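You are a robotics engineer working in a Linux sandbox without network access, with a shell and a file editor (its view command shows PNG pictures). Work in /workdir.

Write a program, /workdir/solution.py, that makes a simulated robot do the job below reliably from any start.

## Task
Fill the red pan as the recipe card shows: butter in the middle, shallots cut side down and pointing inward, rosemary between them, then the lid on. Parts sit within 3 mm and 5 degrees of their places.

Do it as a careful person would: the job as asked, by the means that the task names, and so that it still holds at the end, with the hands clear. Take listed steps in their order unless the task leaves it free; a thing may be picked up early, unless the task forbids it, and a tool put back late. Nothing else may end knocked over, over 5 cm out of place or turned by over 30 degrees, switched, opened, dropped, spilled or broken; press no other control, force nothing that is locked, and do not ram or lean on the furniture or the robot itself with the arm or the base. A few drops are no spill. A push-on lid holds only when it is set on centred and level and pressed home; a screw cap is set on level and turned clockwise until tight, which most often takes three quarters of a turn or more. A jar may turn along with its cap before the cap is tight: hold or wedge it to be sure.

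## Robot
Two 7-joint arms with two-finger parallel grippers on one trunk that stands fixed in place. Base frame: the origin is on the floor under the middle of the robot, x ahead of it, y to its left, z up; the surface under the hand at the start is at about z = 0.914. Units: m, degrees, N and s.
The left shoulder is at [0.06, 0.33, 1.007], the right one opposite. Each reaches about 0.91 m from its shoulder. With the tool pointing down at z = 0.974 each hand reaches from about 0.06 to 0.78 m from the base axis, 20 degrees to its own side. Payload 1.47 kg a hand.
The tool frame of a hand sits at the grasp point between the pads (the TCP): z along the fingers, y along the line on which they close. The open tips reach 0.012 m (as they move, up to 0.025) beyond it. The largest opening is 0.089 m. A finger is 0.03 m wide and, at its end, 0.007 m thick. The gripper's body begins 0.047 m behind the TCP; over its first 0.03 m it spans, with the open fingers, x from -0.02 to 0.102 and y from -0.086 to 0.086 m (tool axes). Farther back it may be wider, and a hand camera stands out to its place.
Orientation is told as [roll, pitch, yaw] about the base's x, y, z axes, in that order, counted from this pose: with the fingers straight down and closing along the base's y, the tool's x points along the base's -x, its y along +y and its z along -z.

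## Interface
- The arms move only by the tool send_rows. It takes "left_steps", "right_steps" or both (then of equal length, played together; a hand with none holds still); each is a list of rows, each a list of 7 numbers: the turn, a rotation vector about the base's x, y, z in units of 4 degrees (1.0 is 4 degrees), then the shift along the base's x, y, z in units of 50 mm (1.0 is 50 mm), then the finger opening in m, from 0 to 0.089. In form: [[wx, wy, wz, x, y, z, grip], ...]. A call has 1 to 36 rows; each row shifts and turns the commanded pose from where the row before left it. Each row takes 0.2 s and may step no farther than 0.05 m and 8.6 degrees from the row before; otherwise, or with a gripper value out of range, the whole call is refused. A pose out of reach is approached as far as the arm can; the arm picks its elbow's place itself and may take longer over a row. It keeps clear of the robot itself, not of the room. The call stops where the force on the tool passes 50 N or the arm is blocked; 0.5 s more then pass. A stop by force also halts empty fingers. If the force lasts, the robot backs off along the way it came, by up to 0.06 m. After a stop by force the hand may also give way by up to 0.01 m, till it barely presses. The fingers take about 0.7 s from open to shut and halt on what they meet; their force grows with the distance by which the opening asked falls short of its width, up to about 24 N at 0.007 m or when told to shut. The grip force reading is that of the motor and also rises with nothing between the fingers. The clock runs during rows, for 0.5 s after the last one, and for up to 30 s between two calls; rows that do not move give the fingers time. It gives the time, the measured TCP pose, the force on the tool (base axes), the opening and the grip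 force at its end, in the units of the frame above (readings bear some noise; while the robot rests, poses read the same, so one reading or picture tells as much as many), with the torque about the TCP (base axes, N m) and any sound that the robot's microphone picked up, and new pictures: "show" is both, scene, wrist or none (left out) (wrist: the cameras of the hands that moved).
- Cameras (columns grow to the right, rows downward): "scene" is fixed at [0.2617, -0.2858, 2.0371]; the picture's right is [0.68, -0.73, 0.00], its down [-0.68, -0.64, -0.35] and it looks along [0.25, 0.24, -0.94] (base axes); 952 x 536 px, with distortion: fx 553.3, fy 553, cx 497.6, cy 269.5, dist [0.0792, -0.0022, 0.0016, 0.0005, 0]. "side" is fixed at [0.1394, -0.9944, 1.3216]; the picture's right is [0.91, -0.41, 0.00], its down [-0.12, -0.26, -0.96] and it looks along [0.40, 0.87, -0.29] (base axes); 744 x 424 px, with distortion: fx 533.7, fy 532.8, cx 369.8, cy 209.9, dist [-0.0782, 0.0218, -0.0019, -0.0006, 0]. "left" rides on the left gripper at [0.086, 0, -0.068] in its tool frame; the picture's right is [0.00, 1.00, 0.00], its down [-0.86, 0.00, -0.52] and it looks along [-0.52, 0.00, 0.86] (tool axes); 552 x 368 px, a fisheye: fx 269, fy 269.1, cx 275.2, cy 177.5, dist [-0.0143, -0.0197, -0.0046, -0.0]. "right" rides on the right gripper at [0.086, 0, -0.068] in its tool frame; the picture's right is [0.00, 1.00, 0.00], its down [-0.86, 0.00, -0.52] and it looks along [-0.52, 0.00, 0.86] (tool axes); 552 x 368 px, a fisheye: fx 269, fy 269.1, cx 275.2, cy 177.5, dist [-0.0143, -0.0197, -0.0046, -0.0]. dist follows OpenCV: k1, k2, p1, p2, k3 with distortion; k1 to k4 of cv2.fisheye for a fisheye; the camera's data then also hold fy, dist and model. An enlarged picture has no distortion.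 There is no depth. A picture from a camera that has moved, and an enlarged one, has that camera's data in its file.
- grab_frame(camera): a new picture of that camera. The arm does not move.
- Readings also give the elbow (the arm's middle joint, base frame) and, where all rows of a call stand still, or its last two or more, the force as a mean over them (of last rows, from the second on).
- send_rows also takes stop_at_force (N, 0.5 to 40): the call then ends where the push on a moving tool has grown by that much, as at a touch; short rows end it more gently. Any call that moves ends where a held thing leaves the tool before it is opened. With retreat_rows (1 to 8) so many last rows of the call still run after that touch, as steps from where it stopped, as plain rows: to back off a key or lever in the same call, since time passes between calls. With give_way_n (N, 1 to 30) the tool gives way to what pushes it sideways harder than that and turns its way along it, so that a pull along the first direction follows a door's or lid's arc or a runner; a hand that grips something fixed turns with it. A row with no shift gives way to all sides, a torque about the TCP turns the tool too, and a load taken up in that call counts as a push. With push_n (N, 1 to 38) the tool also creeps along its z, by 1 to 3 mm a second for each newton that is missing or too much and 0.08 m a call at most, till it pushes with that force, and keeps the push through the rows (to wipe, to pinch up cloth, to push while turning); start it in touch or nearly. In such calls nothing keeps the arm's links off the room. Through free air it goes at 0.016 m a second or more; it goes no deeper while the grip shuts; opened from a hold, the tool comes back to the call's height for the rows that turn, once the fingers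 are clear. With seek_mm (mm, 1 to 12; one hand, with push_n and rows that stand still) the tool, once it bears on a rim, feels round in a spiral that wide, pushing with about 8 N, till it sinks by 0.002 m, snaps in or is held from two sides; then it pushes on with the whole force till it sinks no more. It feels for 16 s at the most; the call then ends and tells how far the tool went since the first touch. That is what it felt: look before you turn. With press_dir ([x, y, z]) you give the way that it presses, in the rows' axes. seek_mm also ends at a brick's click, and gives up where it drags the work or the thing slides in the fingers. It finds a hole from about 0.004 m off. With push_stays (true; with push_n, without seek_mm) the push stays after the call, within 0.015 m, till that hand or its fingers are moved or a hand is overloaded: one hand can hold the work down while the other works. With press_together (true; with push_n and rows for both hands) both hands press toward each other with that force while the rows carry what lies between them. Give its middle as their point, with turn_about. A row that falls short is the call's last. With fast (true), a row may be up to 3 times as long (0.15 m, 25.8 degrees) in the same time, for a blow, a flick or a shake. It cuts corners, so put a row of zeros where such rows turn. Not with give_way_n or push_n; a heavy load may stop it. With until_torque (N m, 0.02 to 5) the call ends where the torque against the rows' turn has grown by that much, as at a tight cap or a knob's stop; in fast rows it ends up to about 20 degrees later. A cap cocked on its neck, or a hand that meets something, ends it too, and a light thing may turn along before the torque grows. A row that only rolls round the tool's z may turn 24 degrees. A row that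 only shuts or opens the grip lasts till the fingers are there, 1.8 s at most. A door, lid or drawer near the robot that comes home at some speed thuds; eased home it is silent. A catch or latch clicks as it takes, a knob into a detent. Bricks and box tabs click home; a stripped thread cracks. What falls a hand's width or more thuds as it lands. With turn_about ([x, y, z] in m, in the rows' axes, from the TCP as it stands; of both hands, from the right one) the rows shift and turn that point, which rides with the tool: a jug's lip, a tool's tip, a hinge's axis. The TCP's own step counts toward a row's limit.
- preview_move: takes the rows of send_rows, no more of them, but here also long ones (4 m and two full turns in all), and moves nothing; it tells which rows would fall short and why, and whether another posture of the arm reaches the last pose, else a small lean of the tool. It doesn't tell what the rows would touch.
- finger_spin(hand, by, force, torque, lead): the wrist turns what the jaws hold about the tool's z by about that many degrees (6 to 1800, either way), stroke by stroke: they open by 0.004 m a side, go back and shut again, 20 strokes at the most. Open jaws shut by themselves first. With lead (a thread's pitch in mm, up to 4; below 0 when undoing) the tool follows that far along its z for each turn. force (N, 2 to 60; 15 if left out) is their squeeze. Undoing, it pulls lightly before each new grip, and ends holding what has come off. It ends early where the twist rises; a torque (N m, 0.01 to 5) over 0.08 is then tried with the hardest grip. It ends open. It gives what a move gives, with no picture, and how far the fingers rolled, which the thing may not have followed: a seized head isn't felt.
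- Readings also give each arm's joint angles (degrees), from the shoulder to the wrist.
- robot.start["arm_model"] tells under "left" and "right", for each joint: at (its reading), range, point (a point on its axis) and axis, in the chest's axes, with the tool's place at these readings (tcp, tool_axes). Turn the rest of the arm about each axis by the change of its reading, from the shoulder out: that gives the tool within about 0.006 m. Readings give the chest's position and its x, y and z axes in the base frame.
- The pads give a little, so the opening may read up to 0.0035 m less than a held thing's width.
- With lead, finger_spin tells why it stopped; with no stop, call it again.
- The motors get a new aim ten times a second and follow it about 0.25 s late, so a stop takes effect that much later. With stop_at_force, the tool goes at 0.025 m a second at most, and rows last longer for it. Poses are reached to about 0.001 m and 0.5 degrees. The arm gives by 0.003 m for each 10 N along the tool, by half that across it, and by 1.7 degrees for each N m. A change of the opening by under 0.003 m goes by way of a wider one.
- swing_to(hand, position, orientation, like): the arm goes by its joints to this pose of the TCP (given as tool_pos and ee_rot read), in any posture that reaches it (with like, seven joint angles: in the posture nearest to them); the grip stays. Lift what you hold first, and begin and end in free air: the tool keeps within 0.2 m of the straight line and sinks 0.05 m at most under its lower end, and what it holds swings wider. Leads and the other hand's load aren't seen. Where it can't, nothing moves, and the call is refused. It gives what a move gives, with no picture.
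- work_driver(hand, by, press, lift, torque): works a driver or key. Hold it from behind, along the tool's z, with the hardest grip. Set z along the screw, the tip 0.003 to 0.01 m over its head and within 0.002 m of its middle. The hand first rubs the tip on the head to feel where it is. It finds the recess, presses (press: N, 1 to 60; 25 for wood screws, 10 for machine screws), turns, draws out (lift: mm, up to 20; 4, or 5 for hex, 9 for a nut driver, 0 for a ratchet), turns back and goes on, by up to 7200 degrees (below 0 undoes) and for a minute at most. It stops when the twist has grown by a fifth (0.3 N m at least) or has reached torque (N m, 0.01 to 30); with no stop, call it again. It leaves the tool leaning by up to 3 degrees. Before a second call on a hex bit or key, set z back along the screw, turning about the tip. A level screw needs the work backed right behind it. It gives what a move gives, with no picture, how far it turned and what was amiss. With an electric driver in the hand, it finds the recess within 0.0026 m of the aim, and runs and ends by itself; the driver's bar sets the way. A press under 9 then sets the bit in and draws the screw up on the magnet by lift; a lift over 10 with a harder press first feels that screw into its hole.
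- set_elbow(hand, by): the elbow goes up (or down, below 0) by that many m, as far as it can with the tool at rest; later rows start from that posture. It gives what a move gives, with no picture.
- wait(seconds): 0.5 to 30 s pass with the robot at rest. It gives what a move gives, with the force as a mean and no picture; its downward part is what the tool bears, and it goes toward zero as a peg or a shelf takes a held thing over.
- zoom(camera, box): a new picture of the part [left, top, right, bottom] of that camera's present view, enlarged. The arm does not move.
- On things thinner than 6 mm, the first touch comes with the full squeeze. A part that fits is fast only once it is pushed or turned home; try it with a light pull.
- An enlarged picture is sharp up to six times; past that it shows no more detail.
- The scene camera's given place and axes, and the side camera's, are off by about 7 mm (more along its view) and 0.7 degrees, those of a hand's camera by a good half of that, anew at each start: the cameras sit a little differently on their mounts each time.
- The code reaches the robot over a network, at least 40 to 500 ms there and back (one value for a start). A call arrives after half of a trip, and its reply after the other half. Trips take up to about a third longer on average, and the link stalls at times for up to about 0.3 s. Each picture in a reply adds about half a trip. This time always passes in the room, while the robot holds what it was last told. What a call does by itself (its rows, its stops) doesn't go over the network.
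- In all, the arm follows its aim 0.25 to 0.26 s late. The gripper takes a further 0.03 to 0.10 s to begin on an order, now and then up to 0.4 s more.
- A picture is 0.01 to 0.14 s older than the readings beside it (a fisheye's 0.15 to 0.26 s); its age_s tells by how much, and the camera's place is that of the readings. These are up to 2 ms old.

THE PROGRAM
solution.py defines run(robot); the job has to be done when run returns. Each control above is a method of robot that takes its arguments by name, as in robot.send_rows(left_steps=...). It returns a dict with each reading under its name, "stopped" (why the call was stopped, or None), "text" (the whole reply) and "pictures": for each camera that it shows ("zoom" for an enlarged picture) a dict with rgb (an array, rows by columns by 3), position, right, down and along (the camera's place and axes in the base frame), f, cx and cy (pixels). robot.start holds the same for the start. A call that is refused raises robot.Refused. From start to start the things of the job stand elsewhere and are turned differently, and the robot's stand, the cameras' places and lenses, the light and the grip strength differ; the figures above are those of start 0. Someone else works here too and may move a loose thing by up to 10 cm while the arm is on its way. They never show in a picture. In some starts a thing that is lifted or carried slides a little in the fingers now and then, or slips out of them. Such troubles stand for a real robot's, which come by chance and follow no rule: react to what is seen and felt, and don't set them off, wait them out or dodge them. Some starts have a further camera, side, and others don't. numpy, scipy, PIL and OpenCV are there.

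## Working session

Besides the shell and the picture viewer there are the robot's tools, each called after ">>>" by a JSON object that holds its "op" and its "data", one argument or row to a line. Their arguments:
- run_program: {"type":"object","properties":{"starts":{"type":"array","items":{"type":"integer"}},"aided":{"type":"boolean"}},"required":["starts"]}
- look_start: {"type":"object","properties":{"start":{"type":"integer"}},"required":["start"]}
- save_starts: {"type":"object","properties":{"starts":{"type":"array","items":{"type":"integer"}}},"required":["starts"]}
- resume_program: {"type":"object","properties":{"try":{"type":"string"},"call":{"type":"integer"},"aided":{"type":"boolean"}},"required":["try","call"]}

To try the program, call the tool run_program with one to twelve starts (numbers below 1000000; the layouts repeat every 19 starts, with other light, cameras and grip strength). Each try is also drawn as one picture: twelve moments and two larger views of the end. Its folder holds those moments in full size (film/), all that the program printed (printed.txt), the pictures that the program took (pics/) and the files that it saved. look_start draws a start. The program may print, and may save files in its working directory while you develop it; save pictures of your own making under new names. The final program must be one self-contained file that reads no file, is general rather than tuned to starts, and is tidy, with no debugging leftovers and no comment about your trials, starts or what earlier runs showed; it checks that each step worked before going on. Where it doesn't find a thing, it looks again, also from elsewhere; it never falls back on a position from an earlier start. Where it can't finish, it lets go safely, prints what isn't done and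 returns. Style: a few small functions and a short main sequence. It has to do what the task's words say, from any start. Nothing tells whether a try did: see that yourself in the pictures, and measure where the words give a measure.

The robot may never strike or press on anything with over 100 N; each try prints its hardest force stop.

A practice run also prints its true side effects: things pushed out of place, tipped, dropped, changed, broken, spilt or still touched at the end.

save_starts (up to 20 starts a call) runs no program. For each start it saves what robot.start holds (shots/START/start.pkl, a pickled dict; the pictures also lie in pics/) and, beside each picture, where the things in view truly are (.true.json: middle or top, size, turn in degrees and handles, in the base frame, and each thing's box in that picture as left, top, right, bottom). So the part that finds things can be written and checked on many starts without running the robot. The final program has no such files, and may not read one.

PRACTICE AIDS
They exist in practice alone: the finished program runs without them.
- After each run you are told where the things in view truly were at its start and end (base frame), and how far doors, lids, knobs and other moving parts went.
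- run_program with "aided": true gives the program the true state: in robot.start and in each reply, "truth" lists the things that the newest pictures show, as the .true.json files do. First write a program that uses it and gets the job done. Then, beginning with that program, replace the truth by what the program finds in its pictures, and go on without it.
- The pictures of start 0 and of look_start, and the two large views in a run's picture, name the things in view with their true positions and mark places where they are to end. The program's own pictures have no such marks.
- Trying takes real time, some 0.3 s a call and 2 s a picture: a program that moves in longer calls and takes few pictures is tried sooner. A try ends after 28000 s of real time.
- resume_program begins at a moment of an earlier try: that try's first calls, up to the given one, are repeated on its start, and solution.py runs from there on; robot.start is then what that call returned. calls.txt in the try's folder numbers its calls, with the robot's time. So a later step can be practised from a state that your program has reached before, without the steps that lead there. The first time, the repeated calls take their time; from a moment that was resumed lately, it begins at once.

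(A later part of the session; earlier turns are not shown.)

>>> {"op": "run_program", "data": {
  "starts": [38,39,40,41,42,43,44,45,46,47,48,49],
  "aided": true
}}

```text
start 38: the program ran to its end; ended at 1003 s after 558 calls; force stops 0; side effects: none; picture: runs/011_start38/film.png
truly, at the start (base frame, m): red enamel pan middle [0.518, -0.184, 0.939], turned -125.0 degrees; butter pat middle [0.585, 0.134, 0.934], turned 139.0 degrees; shallot half middle [0.616, 0.308, 0.929], turned 90.0 degrees; shallot half middle [0.418, 0.319, 0.923], turned -56.0 degrees; shallot half middle [0.378, 0.255, 0.931], turned 175.0 degrees; shallot half middle [0.369, 0.113, 0.929], turned -110.0 degrees; shallot half middle [0.71, 0.264, 0.923], turned -166.0 degrees; rosemary sprig middle [0.499, 0.23, 0.934], turned -88.0 degrees; rosemary sprig middle [0.712, 0.11, 0.922], turned 85.0 degrees; glass pan lid middle [0.521, -0.381, 0.94], turned -62.0 degrees; bamboo board middle [0.531, 0.173, 0.92], turned -94.0 degrees
truly, at the end (base frame, m): red enamel pan middle [0.518, -0.184, 0.939], turned -125.0 degrees; butter pat middle [0.56, -0.125, 0.927], turned 144.0 degrees; shallot half middle [0.493, -0.13, 0.928], turned 4.0 degrees; shallot half middle [0.522, -0.179, 0.928], turned 55.0 degrees; shallot half middle [0.579, -0.189, 0.928], turned 106.0 degrees; shallot half middle [0.618, -0.093, 0.928], turned -152.0 degrees; shallot half middle [0.571, -0.06, 0.928], turned -99.0 degrees; rosemary sprig middle [0.519, -0.078, 0.927], turned 132.0 degrees; rosemary sprig middle [0.619, -0.149, 0.927], turned -22.0 degrees; glass pan lid middle [0.56, -0.125, 0.983], turned -33.0 degrees; bamboo board middle [0.531, 0.173,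 0.92], turned -94.0 degrees
997 Done: the pan is filled and its lid is on.
1002 cpu 143 Rb> Ls~ Rs> Ls~ Rs> Ls~ Rs> Ls~ Rs> Ls~ Rs> Lr~ Rr> Rr>

start 39: the program ran to its end; ended at 1476 s after 700 calls; force stops 0; side effects: none; picture: runs/011_start39/film.png
truly, at the start (base frame, m): red enamel pan middle [0.418, -0.334, 0.939], turned -125.0 degrees; butter pat middle [0.379, 0.057, 0.934], turned 104.0 degrees; shallot half middle [0.466, 0.022, 0.935], turned 53.0 degrees; shallot half middle [0.481, 0.18, 0.93], turned 42.0 degrees; shallot half middle [0.627, 0.173, 0.93], turned -48.0 degrees; shallot half middle [0.322, 0.152, 0.923], turned 83.0 degrees; shallot half middle [0.385, 0.139, 0.935], turned -137.0 degrees; rosemary sprig middle [0.648, 0.028, 0.925], turned 16.0 degrees; rosemary sprig middle [0.32, 0.004, 0.922], turned -100.0 degrees; glass pan lid middle [0.391, -0.59, 0.94], turned -91.0 degrees; bamboo board middle [0.475, 0.051, 0.92], turned -92.0 degrees
truly, at the end (base frame, m): red enamel pan middle [0.418, -0.334, 0.939], turned -125.0 degrees; butter pat middle [0.46, -0.275, 0.927], turned -35.0 degrees; shallot half middle [0.423, -0.331, 0.928], turned 53.0 degrees; shallot half middle [0.479, -0.339, 0.928], turned 107.0 degrees; shallot half middle [0.392, -0.28, 0.928], turned 4.0 degrees; shallot half middle [0.471, -0.21, 0.928], turned -99.0 degrees; shallot half middle [0.517, -0.243, 0.928], turned -150.0 degrees; rosemary sprig middle [0.519, -0.298, 0.927], turned -21.0 degrees; rosemary sprig middle [0.418, -0.229, 0.927], turned 132.0 degrees; glass pan lid middle [0.46, -0.276, 0.983], turned -44.0 degrees; recipe card middle [0.708, -0.503, 1.047], turned -88.0 degrees
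152 butter: stopped in row 17 (right hand): the held thing left the tool; the commanded pose is now the measured o
331 shallot: stopped in row 8 (right hand): the held thing left the tool; the commanded pose is now the measured o
518 shallot: stopped in row 11 (right hand): the held thing left the tool; the commanded pose is now the measured 
1384 lid: stopped in row 13 (right hand): the held thing left the tool; the commanded pose is now the measured one;
1471 Done: the pan is filled and its lid is on.
1475 cpu 259 Rb> Rb> Rs> Rs> Rs> N Ls~ Rs> Ls~ Rs> Ls~ Rs> Rs! Rs> Rr> Lr~ Rr>

start 40: the program ran to its end; ended at 1217 s after 675 calls; force stops 0; side effects: none; picture: runs/011_start40/film.png
truly, at the start (base frame, m): red enamel pan middle [0.568, -0.235, 0.939], turned -125.0 degrees; butter pat middle [0.534, 0.047, 0.934], turned 77.0 degrees; shallot half middle [0.726, 0.197, 0.934], turned 150.0 degrees; shallot half middle [0.601, 0.264, 0.923], turned 85.0 degrees; shallot half middle [0.682, 0.07, 0.935], turned -132.0 degrees; shallot half middle [0.418, 0.082, 0.929], turned -132.0 degrees; shallot half middle [0.603, 0.075, 0.935], turned 56.0 degrees; rosemary sprig middle [0.42, 0.207, 0.928], turned 37.0 degrees; rosemary sprig middle [0.493, 0.25, 0.922], turned 29.0 degrees; glass pan lid middle [0.582, -0.422, 0.94], turned -82.0 degrees; bamboo board middle [0.58, 0.11, 0.92], turned -90.0 degrees
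truly, at the end (base frame, m): red enamel pan middle [0.568, -0.235, 0.939], turned -125.0 degrees; butter pat middle [0.609, -0.175, 0.927], turned 55.0 degrees; shallot half middle [0.544, -0.179, 0.928], turned 4.0 degrees; shallot half middle [0.572, -0.231, 0.928], turned 55.0 degrees; shallot half middle [0.669, -0.142, 0.928], turned -150.0 degrees; shallot half middle [0.629, -0.239, 0.928], turned 107.0 degrees; shallot half middle [0.621, -0.11, 0.928], turned -99.0 degrees; rosemary sprig middle [0.668, -0.2, 0.927], turned -22.0 degrees; rosemary sprig middle [0.565, -0.126, 0.927], turned 132.0 degrees; glass pan lid middle [0.61, -0.175, 0.983], turned -56.0 degrees
756 rosemary: the fingers shut on nothing; looking again
1212 Done: the pan is filled and its lid is on.
1216 cpu 176 Rb> Ls~ Rs> Rs> Rs! Rs! Ls~ Rs> Ls~ Rs> Ls~ Rs> Lr~ Lr~ Rr> Rr> Rr! Rr!

start 41: the program ran to its end; ended at 931 s after 507 calls; force stops 0; side effects: none; picture: runs/011_start41/film.png
truly, at the start (base frame, m): red enamel pan middle [0.509, -0.297, 0.939], turned -124.0 degrees; butter pat middle [0.541, 0.039, 0.934], turned 37.0 degrees; shallot half middle [0.727, 0.15, 0.935], turned -31.0 degrees; shallot half middle [0.763, 0.048, 0.93], turned -154.0 degrees; shallot half middle [0.592, 0.184, 0.935], turned 153.0 degrees; shallot half middle [0.68, 0.222, 0.931], turned -138.0 degrees; shallot half middle [0.631, 0.05, 0.935], turned -122.0 degrees; rosemary sprig middle [0.655, -0.001, 0.934], turned 3.0 degrees; rosemary sprig middle [0.386, 0.196, 0.922], turned 8.0 degrees; glass pan lid middle [0.526, -0.539, 0.94], turned -82.0 degrees; bamboo board middle [0.602, 0.086, 0.92], turned -86.0 degrees
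truly, at the end (base frame, m): red enamel pan middle [0.509, -0.297, 0.939], turned -124.0 degrees; butter pat middle [0.55, -0.237, 0.927], turned -34.0 degrees; shallot half middle [0.57, -0.301, 0.928], turned 107.0 degrees; shallot half middle [0.559, -0.171, 0.928], turned -99.0 degrees; shallot half middle [0.483, -0.242, 0.928], turned 5.0 degrees; shallot half middle [0.512, -0.292, 0.928], turned 55.0 degrees; shallot half middle [0.607, -0.204, 0.928], turned -149.0 degrees; rosemary sprig middle [0.608, -0.259, 0.927], turned -21.0 degrees; rosemary sprig middle [0.507, -0.191, 0.927], turned 133.0 degrees; glass pan lid middle [0.55, -0.237, 0.983], turned -48.0 degrees
658 rosemary: no free rosemary is in view; looking again
927 Done: the pan is filled and its lid is on.
931 cpu 171 Rb> Rs> Ls~ Rs> Ls~ Rs> Ls~ Rs> Ls~ Rs> Rr> Rr>

start 42: the program ran to its end; ended at 900 s after 486 calls; force stops 0; side effects: none; picture: runs/011_start42/film.png
truly, at the start (base frame, m): red enamel pan middle [0.518, -0.284, 0.939], turned -125.0 degrees; butter pat middle [0.631, 0.145, 0.934], turned -61.0 degrees; shallot half middle [0.529, 0.212, 0.935], turned -179.0 degrees; shallot half middle [0.661, 0.201, 0.935], turned -160.0 degrees; shallot half middle [0.561, 0.092, 0.935], turned 22.0 degrees; shallot half middle [0.351, 0.155, 0.923], turned -44.0 degrees; shallot half middle [0.462, 0.143, 0.935], turned -13.0 degrees; rosemary sprig middle [0.714, 0.032, 0.922], turned -149.0 degrees; rosemary sprig middle [0.414, 0.038, 0.934], turned 87.0 degrees; glass pan lid middle [0.48, -0.511, 0.94], turned -88.0 degrees; bamboo board middle [0.522, 0.098, 0.92], turned -88.0 degrees
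truly, at the end (base frame, m): red enamel pan middle [0.518, -0.284, 0.939], turned -125.0 degrees; butter pat middle [0.56, -0.225, 0.927], turned -35.0 degrees; shallot half middle [0.494, -0.229, 0.928], turned 4.0 degrees; shallot half middle [0.522, -0.279, 0.928], turned 55.0 degrees; shallot half middle [0.617, -0.192, 0.928], turned -151.0 degrees; shallot half middle [0.578, -0.288, 0.928], turned 107.0 degrees; shallot half middle [0.57, -0.158, 0.928], turned -99.0 degrees; rosemary sprig middle [0.618, -0.248, 0.927], turned -22.0 degrees; rosemary sprig middle [0.517, -0.178, 0.927], turned 132.0 degrees; glass pan lid middle [0.56, -0.224, 0.983], turned -52.0 degrees
469 shallot: stopped in row 3 (left hand): the held thing left the tool; the commanded pose is now the measured on
895 Done: the pan is filled and its lid is on.
899 cpu 172 Rb> Rs> Rs> Rs> Ls~ Rs> Ls~ Ls~ Rs> Rr> Rr>

start 43: the program ran to its end; ended at 898 s after 524 calls; force stops 0; side effects: none; picture: runs/011_start43/film.png
truly, at the start (base frame, m): red enamel pan middle [0.568, -0.285, 0.939], turned -125.0 degrees; butter pat middle [0.446, 0.04, 0.934], turned -33.0 degrees; shallot half middle [0.609, -0.016, 0.935], turned -5.0 degrees; shallot half middle [0.407, 0.117, 0.923], turned 136.0 degrees; shallot half middle [0.632, 0.1, 0.935], turned 53.0 degrees; shallot half middle [0.763, 0.093, 0.923], turned -88.0 degrees; shallot half middle [0.522, 0.09, 0.935], turned -150.0 degrees; rosemary sprig middle [0.494, 0.208, 0.922], turned 122.0 degrees; rosemary sprig middle [0.57, 0.205, 0.922], turned -160.0 degrees; glass pan lid middle [0.553, -0.51, 0.94], turned -93.0 degrees; bamboo board middle [0.58, 0.06, 0.92], turned -90.0 degrees
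truly, at the end (base frame, m): red enamel pan middle [0.568, -0.285, 0.939], turned -125.0 degrees; butter pat middle [0.609, -0.225, 0.927], turned -35.0 degrees; shallot half middle [0.669, -0.193, 0.928], turned -150.0 degrees; shallot half middle [0.544, -0.23, 0.928], turned 4.0 degrees; shallot half middle [0.621, -0.16, 0.928], turned -100.0 degrees; shallot half middle [0.571, -0.28, 0.928], turned 55.0 degrees; shallot half middle [0.627, -0.288, 0.928], turned 107.0 degrees; rosemary sprig middle [0.567, -0.178, 0.927], turned 132.0 degrees; rosemary sprig middle [0.669, -0.25, 0.927], turned -22.0 degrees; glass pan lid middle [0.611, -0.225, 0.983], turned -62.0 degrees
894 Done: the pan is filled and its lid is on.
898 cpu 139 Rb> Rs> Rs> Rs! Rs! Rs> Rs> Rs! Ls~ Rs> Lr~ Rr> Rr>

start 44: the program ran to its end; ended at 1489 s after 663 calls; force stops 0; side effects: none; picture: runs/011_start44/film.png
truly, at the start (base frame, m): red enamel pan middle [0.467, -0.139, 0.939], turned -121.0 degrees; butter pat middle [0.357, 0.162, 0.934], turned 67.0 degrees; shallot half middle [0.447, 0.13, 0.935], turned -16.0 degrees; shallot half middle [0.638, 0.16, 0.93], turned -126.0 degrees; shallot half middle [0.39, 0.364, 0.923], turned -26.0 degrees; shallot half middle [0.683, 0.233, 0.923], turned 23.0 degrees; shallot half middle [0.48, 0.364, 0.923], turned 173.0 degrees; rosemary sprig middle [0.317, 0.222, 0.928], turned -167.0 degrees; rosemary sprig middle [0.543, 0.164, 0.934], turned 166.0 degrees; glass pan lid middle [0.499, -0.391, 0.94], turned -94.0 degrees; bamboo board middle [0.48, 0.21, 0.92], turned -90.0 degrees
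truly, at the end (base frame, m): red enamel pan middle [0.467, -0.139, 0.939], turned -121.0 degrees; butter pat middle [0.504, -0.078, 0.927], turned 59.0 degrees; shallot half middle [0.559, -0.042, 0.928], turned -147.0 degrees; shallot half middle [0.51, -0.011, 0.928], turned -96.0 degrees; shallot half middle [0.469, -0.133, 0.928], turned 58.0 degrees; shallot half middle [0.527, -0.139, 0.928], turned 110.0 degrees; shallot half middle [0.438, -0.086, 0.928], turned 8.0 degrees; rosemary sprig middle [0.458, -0.033, 0.927], turned 136.0 degrees; rosemary sprig middle [0.563, -0.098, 0.927], turned -18.0 degrees; glass pan lid middle [0.503, -0.078, 0.983], turned -56.0 degrees; bamboo board middle [0.48, 0.21, 0.92], turned -90.0 degrees
459 shallot: the shallot slipped from the fingers; looking again
588 shallot: stopped in row 12 (right hand): the held thing left the tool; the commanded pose is now the measured 
970 shallot: stopped in row 11 (right hand): the held thing left the tool; the commanded pose is now the measured 
1482 Done: the pan is filled and its lid is on.
1488 cpu 242 Rb> Rs> Rs! Ls~ Rs> Ls~ Rs> Rs> Ls~ Rs> Ls~ Rs> Rs> Rr> Lr~ Rr>

start 45: the program ran to its end; ended at 1401 s after 698 calls; force stops 0; side effects: none; picture: runs/011_start45/film.png
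truly, at the start (base frame, m): red enamel pan middle [0.745, -0.234, 0.939], turned -79.0 degrees; butter pat middle [0.527, 0.156, 0.934], turned -112.0 degrees; shallot half middle [0.46, 0.195, 0.935], turned 139.0 degrees; shallot half middle [0.583, 0.123, 0.935], turned 41.0 degrees; shallot half middle [0.516, 0.275, 0.923], turned -68.0 degrees; shallot half middle [0.304, 0.058, 0.923], turned -116.0 degrees; shallot half middle [0.664, 0.151, 0.923], turned 33.0 degrees; rosemary sprig middle [0.422, 0.159, 0.932], turned 159.0 degrees; rosemary sprig middle [0.415, -0.068, 0.922], turned 135.0 degrees; glass pan lid middle [0.892, -0.405, 0.94], turned -32.0 degrees; bamboo board middle [0.502, 0.067, 0.92], turned -43.0 degrees
truly, at the end (base frame, m): red enamel pan middle [0.745, -0.234, 0.939], turned -79.0 degrees; butter pat middle [0.731, -0.162, 0.927], turned -169.0 degrees; shallot half middle [0.789, -0.192, 0.928], turned 152.0 degrees; shallot half middle [0.692, -0.108, 0.928], turned -53.0 degrees; shallot half middle [0.687, -0.213, 0.928], turned 51.0 degrees; shallot half middle [0.744, -0.228, 0.928], turned 102.0 degrees; shallot half middle [0.748, -0.099, 0.928], turned -105.0 degrees; rosemary sprig middle [0.667, -0.161, 0.927], turned 178.0 degrees; rosemary sprig middle [0.788, -0.137, 0.927], turned 24.0 degrees; glass pan lid middle [0.73, -0.162, 0.983], turned -13.0 degrees
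truly, parts that move: island cupboard left door turns from 0 (shut) to 95 (open) degrees: 0 at the start, 0 to 0 on the way, 0 at the end
393 shallot: stopped in row 12 (left hand): the held thing left the tool; the commanded pose is now the measured o
632 shallot: stopped in row 10 (left hand): the held thing left the tool; the commanded pose is now the measured o
970 rosemary: the fingers shut on nothing; looking again
1395 Done: the pan is filled and its lid is on.
1400 cpu 246 Rb> Ls~ Rs> Rs> Ls~ Ls~ Rs> Ls~ Ls~ Rs> Ls~ Rs> Rr~ Rr~ Rr> Lr~ Rr>

start 46: the program ran to its end; ended at 1143 s after 627 calls; force stops 0; side effects: none; picture: runs/011_start46/film.png
truly, at the start (base frame, m): red enamel pan middle [0.418, -0.234, 0.939], turned -125.0 degrees; butter pat middle [0.27, 0.184, 0.928], turned -166.0 degrees; shallot half middle [0.516, 0.264, 0.923], turned 2.0 degrees; shallot half middle [0.275, 0.107, 0.929], turned -91.0 degrees; shallot half middle [0.449, 0.135, 0.935], turned -112.0 degrees; shallot half middle [0.606, 0.135, 0.923], turned 94.0 degrees; shallot half middle [0.628, 0.058, 0.923], turned 39.0 degrees; rosemary sprig middle [0.396, 0.252, 0.926], turned 59.0 degrees; rosemary sprig middle [0.333, 0.127, 0.934], turned -82.0 degrees; glass pan lid middle [0.422, -0.431, 0.94], turned -95.0 degrees; bamboo board middle [0.43, 0.11, 0.92], turned -90.0 degrees
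truly, at the end (base frame, m): red enamel pan middle [0.418, -0.234, 0.939], turned -125.0 degrees; butter pat middle [0.46, -0.175, 0.927], turned 145.0 degrees; shallot half middle [0.422, -0.229, 0.928], turned 55.0 degrees; shallot half middle [0.394, -0.179, 0.928], turned 4.0 degrees; shallot half middle [0.471, -0.109, 0.928], turned -99.0 degrees; shallot half middle [0.479, -0.239, 0.928], turned 107.0 degrees; shallot half middle [0.518, -0.142, 0.928], turned -151.0 degrees; rosemary sprig middle [0.417, -0.127, 0.927], turned 132.0 degrees; rosemary sprig middle [0.519, -0.198, 0.927], turned -22.0 degrees; glass pan lid middle [0.461, -0.175, 0.983], turned -58.0 degrees; recipe card middle [0.699, -0.425, 1.047], turned -90.0 degrees; bamboo board middle [0.43, 0.11, 0.92], turned -90.0 degrees
313 shallot: the fingers shut on nothing; looking again
1138 Done: the pan is filled and its lid is on.
1143 cpu 180 Lb~ Rb> Ls~ Rs> Rs> Rs> Ls~ Rs> Ls~ Rs> Ls~ Rs> Rr> Rr! Lr~ Rr>

start 47: the program ran to its end; ended at 1358 s after 427 calls; force stops 0; side effects: none; picture: runs/011_start47/film.png
truly, at the start (base frame, m): red enamel pan middle [0.518, -0.234, 0.939], turned -125.0 degrees; butter pat middle [0.428, 0.242, 0.928], turned -78.0 degrees; shallot half middle [0.639, 0.144, 0.935], turned 93.0 degrees; shallot half middle [0.518, 0.262, 0.923], turned -18.0 degrees; shallot half middle [0.399, 0.123, 0.935], turned -15.0 degrees; shallot half middle [0.58, 0.051, 0.935], turned 100.0 degrees; shallot half middle [0.497, 0.174, 0.935], turned -30.0 degrees; rosemary sprig middle [0.619, 0.243, 0.929], turned -98.0 degrees; rosemary sprig middle [0.654, 0.047, 0.934], turned 143.0 degrees; glass pan lid middle [0.477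, -0.458, 0.94], turned -89.0 degrees; bamboo board middle [0.53, 0.11, 0.92], turned -90.0 degrees
truly, at the end (base frame, m): red enamel pan middle [0.518, -0.234, 0.939], turned -125.0 degrees; butter pat middle [0.492, 0.08, 0.934], turned -9.0 degrees; shallot half middle [0.639, 0.144, 0.935], turned 93.0 degrees; shallot half middle [0.518, 0.262, 0.923], turned -18.0 degrees; shallot half middle [0.399, 0.123, 0.935], turned -15.0 degrees; shallot half middle [0.58, 0.051, 0.935], turned 100.0 degrees; shallot half middle [0.497, 0.174, 0.935], turned -30.0 degrees; rosemary sprig middle [0.619, 0.243, 0.929], turned -98.0 degrees; rosemary sprig middle [0.654, 0.047, 0.934], turned 143.0 degrees; glass pan lid middle [0.477, -0.458, 0.94], turned -89.0 degrees
119 butter: no butter is in view where it was expected; looking again
221 butter: no butter is in view where it was expected; looking again
323 butter: no butter is in view where it was expected; looking again
478 butter: no butter is in view where it was expected; looking again
577 butter: no butter is in view where it was expected; looking again
676 butter: no butter is in view where it was expected; looking again
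774 butter: no butter is in view where it was expected; looking again
874 butter: no butter is in view where it was expected; looking again
972 butter: no butter is in view where it was expected; looking again
1067 butter: no butter is in view where it was expected; looking again
1162 butter: no butter is in view where it was expected; looking again
1253 butter: no butter is in view where it was expected; looking again
1352 butter: no butter is in view where it was expected; looking again
1352 Stopped: the butter could not be put in its place. Not in place: butter, shallot, shallot, shallot, shallot, s
1357 cpu 469 Lb~

start 48: the program ran to its end; ended at 984 s after 476 calls; force stops 0; side effects: none; picture: runs/011_start48/film.png
truly, at the start (base frame, m): red enamel pan middle [0.468, -0.184, 0.939], turned -125.0 degrees; butter pat middle [0.296, 0.114, 0.922], turned 95.0 degrees; shallot half middle [0.608, 0.322, 0.931], turned -51.0 degrees; shallot half middle [0.537, 0.162, 0.935], turned -32.0 degrees; shallot half middle [0.364, 0.327, 0.935], turned 42.0 degrees; shallot half middle [0.641, 0.209, 0.929], turned -89.0 degrees; shallot half middle [0.469, 0.327, 0.932], turned -48.0 degrees; rosemary sprig middle [0.368, 0.166, 0.934], turned -12.0 degrees; rosemary sprig middle [0.419, 0.218, 0.934], turned 3.0 degrees; glass pan lid middle [0.442, -0.381, 0.94], turned -85.0 degrees; bamboo board middle [0.483, 0.202, 0.92], turned -94.0 degrees
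truly, at the end (base frame, m): red enamel pan middle [0.468, -0.184, 0.939], turned -125.0 degrees; butter pat middle [0.511, -0.125, 0.927], turned 54.0 degrees; shallot half middle [0.528, -0.19, 0.928], turned 107.0 degrees; shallot half middle [0.567, -0.093, 0.928], turned -151.0 degrees; shallot half middle [0.473, -0.179, 0.928], turned 55.0 degrees; shallot half middle [0.521, -0.059, 0.928], turned -99.0 degrees; shallot half middle [0.443, -0.129, 0.928], turned 4.0 degrees; rosemary sprig middle [0.568, -0.149, 0.927], turned -22.0 degrees; rosemary sprig middle [0.467, -0.078, 0.927], turned 132.0 degrees; glass pan lid middle [0.509, -0.124, 0.983], turned -53.0 degrees; bamboo board middle [0.483, 0.202, 0.92], turned -94.0 degrees
truly, parts that move: island cupboard left door turns from 0 (shut) to 95 (open) degrees: 0 at the start, 0 to 0 on the way, 0 at the end
978 Done: the pan is filled and its lid is on.
983 cpu 132 Rb> Rs> Ls~ Rs> Ls~ Rs> Ls~ Rs> Rs> Rr> Rr>

start 49: the program ran to its end; ended at 1266 s after 660 calls; force stops 0; side effects: none; picture: runs/011_start49/film.png
truly, at the start (base frame, m): red enamel pan middle [0.468, -0.184, 0.939], turned -125.0 degrees; butter pat middle [0.414, 0.297, 0.929], turned 176.0 degrees; shallot half middle [0.353, 0.103, 0.935], turned 21.0 degrees; shallot half middle [0.505, 0.144, 0.935], turned -133.0 degrees; shallot half middle [0.619, 0.236, 0.93], turned 60.0 degrees; shallot half middle [0.569, 0.317, 0.923], turned -34.0 degrees; shallot half middle [0.635, 0.123, 0.923], turned -126.0 degrees; rosemary sprig middle [0.3, 0.193, 0.922], turned -105.0 degrees; rosemary sprig middle [0.427, 0.227, 0.934], turned -7.0 degrees; glass pan lid middle [0.469, -0.441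, 0.94], turned -89.0 degrees; bamboo board middle [0.465, 0.17, 0.92], turned -90.0 degrees
truly, at the end (base frame, m): red enamel pan middle [0.468, -0.184, 0.939], turned -125.0 degrees; butter pat middle [0.51, -0.126, 0.927], turned -125.0 degrees; shallot half middle [0.529, -0.189, 0.928], turned 106.0 degrees; shallot half middle [0.521, -0.06, 0.928], turned -99.0 degrees; shallot half middle [0.444, -0.129, 0.928], turned 4.0 degrees; shallot half middle [0.472, -0.18, 0.928], turned 55.0 degrees; shallot half middle [0.569, -0.093, 0.928], turned -150.0 degrees; rosemary sprig middle [0.468, -0.078, 0.927], turned 132.0 degrees; rosemary sprig middle [0.569, -0.149, 0.927], turned -23.0 degrees; glass pan lid middle [0.51, -0.125, 0.983], turned -53.0 degrees; bamboo board middle [0.465, 0.17, 0.92], turned -90.0 degrees
829 rosemary: the pictures of the rosemary do not agree; looking again
927 rosemary: the pictures of the rosemary do not agree; looking again
1183 lid: the fingers shut on nothing; looking again
1260 Done: the pan is filled and its lid is on.
1265 cpu 208 Lb~ Rb> Ls~ Rs> Rs> Rs> Ls~ Rs> Ls~ Rs> Rr> Rr> Rr! Rr! Rr!
```

View /workdir/runs/011_start38/film.png

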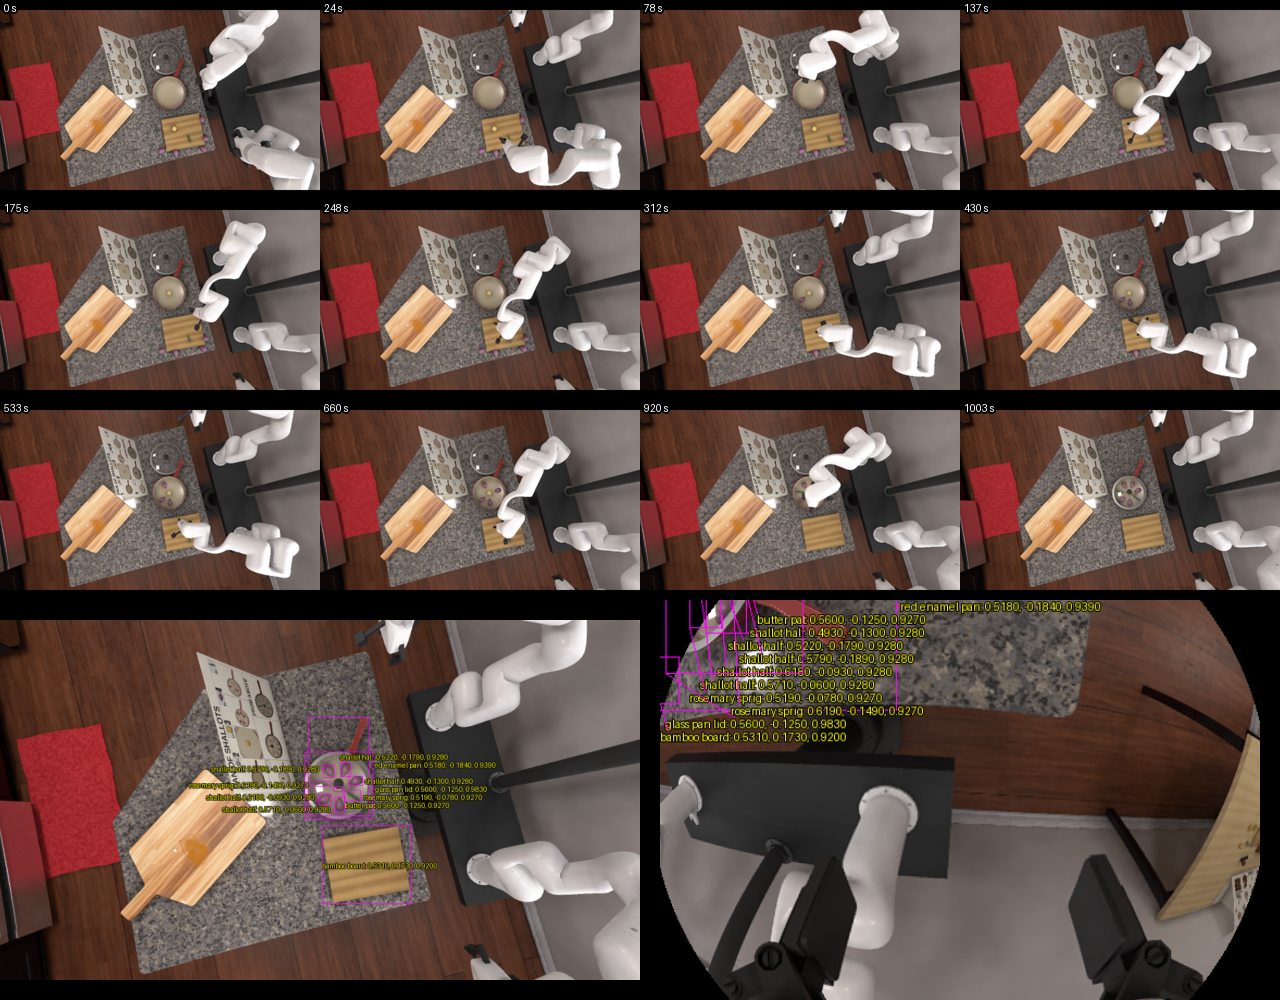

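```bash
cd /workdir; ls runs/011_start38 runs/011_start38/film; cat runs/011_start38/printed.txt; du -sh runs; df -h . | tail -1; cut -c1-220 runs/011_start47/log.txt | head -70
```

```text
runs/011_start38:
calls.txt
film
film.png
log.pkl
log.txt
pics
printed.txt
solution.py

runs/011_start38/film:
00_0s.png
01_24s.png
02_78s.png
03_137s.png
04_175s.png
05_248s.png
06_312s.png
07_430s.png
08_533s.png
09_660s.png
10_920s.png
11_1003s.png
997 Done: the pan is filled and its lid is on.
1002 cpu 143 Rb> Ls~ Rs> Ls~ Rs> Ls~ Rs> Ls~ Rs> Ls~ Rs> Lr~ Rr> Rr>
2.4G	runs
/dev/vda        252G  4.0G   78G   5% /
  13.5 #8 overview [0.556, -0.183, 0.954] [0.522, 0.108, 0.92] right
  79.5 #30   rim [-2.3, 1.8]
  79.5 #30 survey pan [0.5597, -0.1752, 0.919] -125.3 ([-0.2, -0.4, 0.0], -125.0) board err [-0.1, 0.2, 0.0] yaw -0.0 tilt 0/0 cpu 58
  79.5 #30     butter [0.431, 0.236, 0.93] False err [3.4, -5.6, 2.0] yaw 3.1 tilt 0/27
  79.5 #30     shallot [0.639, 0.142, 0.93] False err [0.3, -2.2, -5.0] yaw -178.2 tilt 0/0
  79.5 #30     shallot [0.58, 0.049, 0.93] False err [-0.4, -2.0, -5.0] yaw -175.3 tilt 0/0
  79.5 #30     shallot [0.396, 0.125, 0.93] False err [-2.8, 2.0, -5.0] yaw -178.1 tilt 0/0
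  79.5 #30     shallot [0.516, 0.256, 0.93] False err [-2.3, -5.5, 7.0] yaw 179.4 tilt 0/0
  79.5 #30     shallot [0.494, 0.176, 0.93] False err [-3.0, 2.3, -5.0] yaw 179.1 tilt 0/0
  79.5 #30     rosemary [0.656, 0.048, 0.93] False err [1.6, 1.4, -4.0] yaw 0.9 tilt 0/0
  79.5 #30     rosemary [0.618, 0.236, 0.93] False err [-0.7, -6.6, 1.0] yaw -165.2 tilt 0/19
 119.7 #36 PRINT butter: no butter is in view where it was expected; looking again
 179.7 #60   rim [-3.0, 2.9]
 179.7 #60 survey pan [0.5597, -0.1753, 0.919] -125.3 ([-0.2, -0.5, 0.0], -125.0) board err [-0.4, 0.4, 0.0] yaw -0.1 tilt 0/0 cpu 94
 179.7 #60     butter [0.432, 0.236, 0.93] False err [4.2, -5.6, 2.0] yaw -7.4 tilt 0/27
 179.7 #60     shallot [0.639, 0.142, 0.93] False err [-0.1, -1.8, -5.0] yaw 6.6 tilt 0/0
 179.7 #60     shallot [0.397, 0.126, 0.93] False err [-2.1, 2.6, -5.0] yaw 154.5 tilt 0/0
 179.7 #60     shallot [0.579, 0.049, 0.93] False err [-0.6, -1.8, -5.0] yaw -172.4 tilt 0/0
 179.7 #60     shallot [0.494, 0.176, 0.93] False err [-3.4, 2.3, -5.0] yaw -179.6 tilt 0/0
 179.7 #60     shallot [0.513, 0.259, 0.93] False err [-4.7, -3.4, 7.0] yaw -178.6 tilt 0/0
 179.7 #60     rosemary [0.656, 0.048, 0.93] False err [1.8, 0.8, -4.0] yaw -0.2 tilt 0/0
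 179.7 #60     rosemary [0.619, 0.24, 0.93] False err [-0.2, -3.4, 1.0] yaw -164.8 tilt 0/19
 221.9 #67 PRINT butter: no butter is in view where it was expected; looking again
 284.3 #91   rim [-0.0, 3.2]
 284.3 #91 survey pan [0.5597, -0.1751, 0.919] -125.3 ([-0.3, -0.3, 0.0], -125.0) board err [-0.2, 0.1, 0.0] yaw 0.1 tilt 0/0 cpu 132
 284.3 #91     butter [0.431, 0.237, 0.93] False err [3.1, -5.2, 2.0] yaw 18.0 tilt 0/27
 284.3 #91     shallot [0.639, 0.141, 0.93] False err [0.2, -2.9, -5.0] yaw 178.1 tilt 0/0
 284.3 #91     shallot [0.58, 0.049, 0.93] False err [-0.4, -2.1, -5.0] yaw -177.4 tilt 0/0
 284.3 #91     shallot [0.516, 0.254, 0.93] False err [-1.9, -7.8, 7.0] yaw 178.1 tilt 0/0
 284.3 #91     shallot [0.494, 0.176, 0.93] False err [-3.0, 2.3, -5.0] yaw 177.8 tilt 0/0
 284.3 #91     shallot [0.399, 0.126, 0.93] False err [-0.2, 2.6, -5.0] yaw 144.8 tilt 0/0
 284.3 #91     rosemary [0.655, 0.049, 0.93] False err [1.1, 1.9, -4.0] yaw 0.6 tilt 0/0
 284.3 #91     rosemary [0.618, 0.239, 0.93] False err [-0.5, -4.1, 1.0] yaw 10.9 tilt 0/19
 323.0 #97 PRINT butter: no butter is in view where it was expected; looking again
 384.1 #121   rim [-2.9, 2.9]
 384.1 #121 survey pan [0.5598, -0.1752, 0.919] -125.3 ([-0.1, -0.4, 0.0], -125.0) board err [-0.1, 0.4, 0.0] yaw 0.0 tilt 0/0 cpu 170
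 384.1 #121     butter [0.434, 0.238, 0.93] False err [6.2, -3.8, 2.0] yaw 7.2 tilt 0/27
 384.1 #121     shallot [0.639, 0.142, 0.93] False err [0.3, -2.0, -5.0] yaw -176.8 tilt 0/0
 384.1 #121     shallot [0.58, 0.049, 0.93] False err [-0.3, -1.7, -5.0] yaw -177.0 tilt 0/0
 384.1 #121     shallot [0.494, 0.176, 0.93] False err [-2.7, 2.5, -5.0] yaw 179.7 tilt 0/0
 384.1 #121     shallot [0.396, 0.126, 0.93] False err [-3.0, 2.6, -5.0] yaw 176.4 tilt 0/0
 384.1 #121     shallot [0.518, 0.259, 0.93] False err [-0.2, -2.7, 7.0] yaw 179.0 tilt 0/0
 384.1 #121     rosemary [0.619, 0.24, 0.93] False err [-0.1, -3.1, 1.0] yaw 8.2 tilt 0/19
 384.1 #121     rosemary [0.655, 0.048, 0.93] False err [1.2, 1.2, -4.0] yaw 0.5 tilt 0/0
 427.1 #129 inspect butter [0.4272, 0.2425, 0.9266] -167.6 tilt 31 err [-0.8, 0.5, -1.4] yaw 0.4 tilt 31/27
 427.1 #130 CARRY Lb~ lean 21/10 twist -65/21 spin 90 pitch -10 roll -0 at [0.0, -0.8, -4.4] w 28/40 goal [0.4899, 0.0804, 0.9345] -98.9
 448.1 #138   took left p[0.4265, 0.2499, 0.9462] tw-65 lean21 j7 -88 w28.6 g16.1 F[0.4, -0.1, 0.3] d[0.1, -0.0, 0.2] r[0.2, 0.3, -0.2]
 452.4 #139   over left p[0.4939, 0.0786, 1.0153] tw21 lean10 j7 21 w28.6 g16.2 F[-0.1, 0.3, -0.6]
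 463.4 #145   stopped send_rows stopped in row 9 (left hand): the force on the tool changed by as much as was asked; the commanded pose now lies on the row's line, as far along as th
 463.4 #145   down left p[0.4945, 0.0793, 0.955] tw21 lean10 j7 21 w28.6 g16.1 F[0.2, -0.7, 1.1] d[1.0, -0.5, 0.0] r[0.0, 0.1, 0.2]
 478.3 #155 PRINT butter: no butter is in view where it was expected; looking again
 537.0 #179   rim [0.0, 3.1]
 537.0 #179 survey pan [0.5598, -0.1751, 0.919] -125.3 ([-0.1, -0.3, 0.0], -125.0) board err [-0.2, 0.4, 0.0] yaw -0.0 tilt 0/0 cpu 211
 537.0 #179     butter [0.493, 0.082, 0.93] False err [0.7, 2.1, -4.0] yaw -7.4 tilt 0/0
 537.0 #179     shallot [0.64, 0.142, 0.93] False err [0.7, -2.3, -5.0] yaw 2.3 tilt 0/0
 537.0 #179     shallot [0.396, 0.125, 0.93] False err [-2.9, 2.1, -5.0] yaw 178.3 tilt 0/0
 537.0 #179     shallot [0.579, 0.049, 0.93] False err [-0.5, -2.0, -5.0] yaw -172.6 tilt 0/0
 537.0 #179     shallot [0.513, 0.255, 0.93] False err [-5.1, -6.5, 7.0] yaw -177.3 tilt 0/0
 537.0 #179     shallot [0.494, 0.176, 0.93] False err [-3.2, 2.2, -5.0] yaw -178.7 tilt 0/0
 537.0 #179     rosemary [0.654, 0.049, 0.93] False err [0.3, 2.2, -4.0] yaw 0.9 tilt 0/0
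 537.0 #179     rosemary [0.619, 0.239, 0.93] False err [-0.1, -4.0, 1.0] yaw -163.6 tilt 0/19
 577.7 #185 PRINT butter: no butter is in view where it was expected; looking again
 637.8 #209   rim [-0.0, 3.0]
 637.8 #209 survey pan [0.5598, -0.1751, 0.919] -125.3 ([-0.1, -0.3, 0.0], -125.0) board err [0.1, 0.3, 0.0] yaw 0.0 tilt 0/0 cpu 246
 637.8 #209     butter [0.491, 0.082, 0.93] False err [-0.9, 2.3, -4.0] yaw 25.9 tilt 0/0
 637.8 #209     shallot [0.639, 0.142, 0.93] False err [0.1, -2.2, -5.0] yaw -179.4 tilt 0/0
 637.8 #209     shallot [0.58, 0.049, 0.93] False err [-0.2, -2.0, -5.0] yaw -177.6 tilt 0/0
 637.8 #209     shallot [0.519, 0.256, 0.93] False err [0.6, -6.1, 7.0] yaw 175.7 tilt 0/0
 637.8 #209     shallot [0.494, 0.176, 0.93] False err [-2.8, 2.4, -5.0] yaw 178.6 tilt 0/0
 637.8 #209     shallot [0.396, 0.125, 0.93] False err [-3.1, 2.5, -5.0] yaw 177.6 tilt 0/0
```

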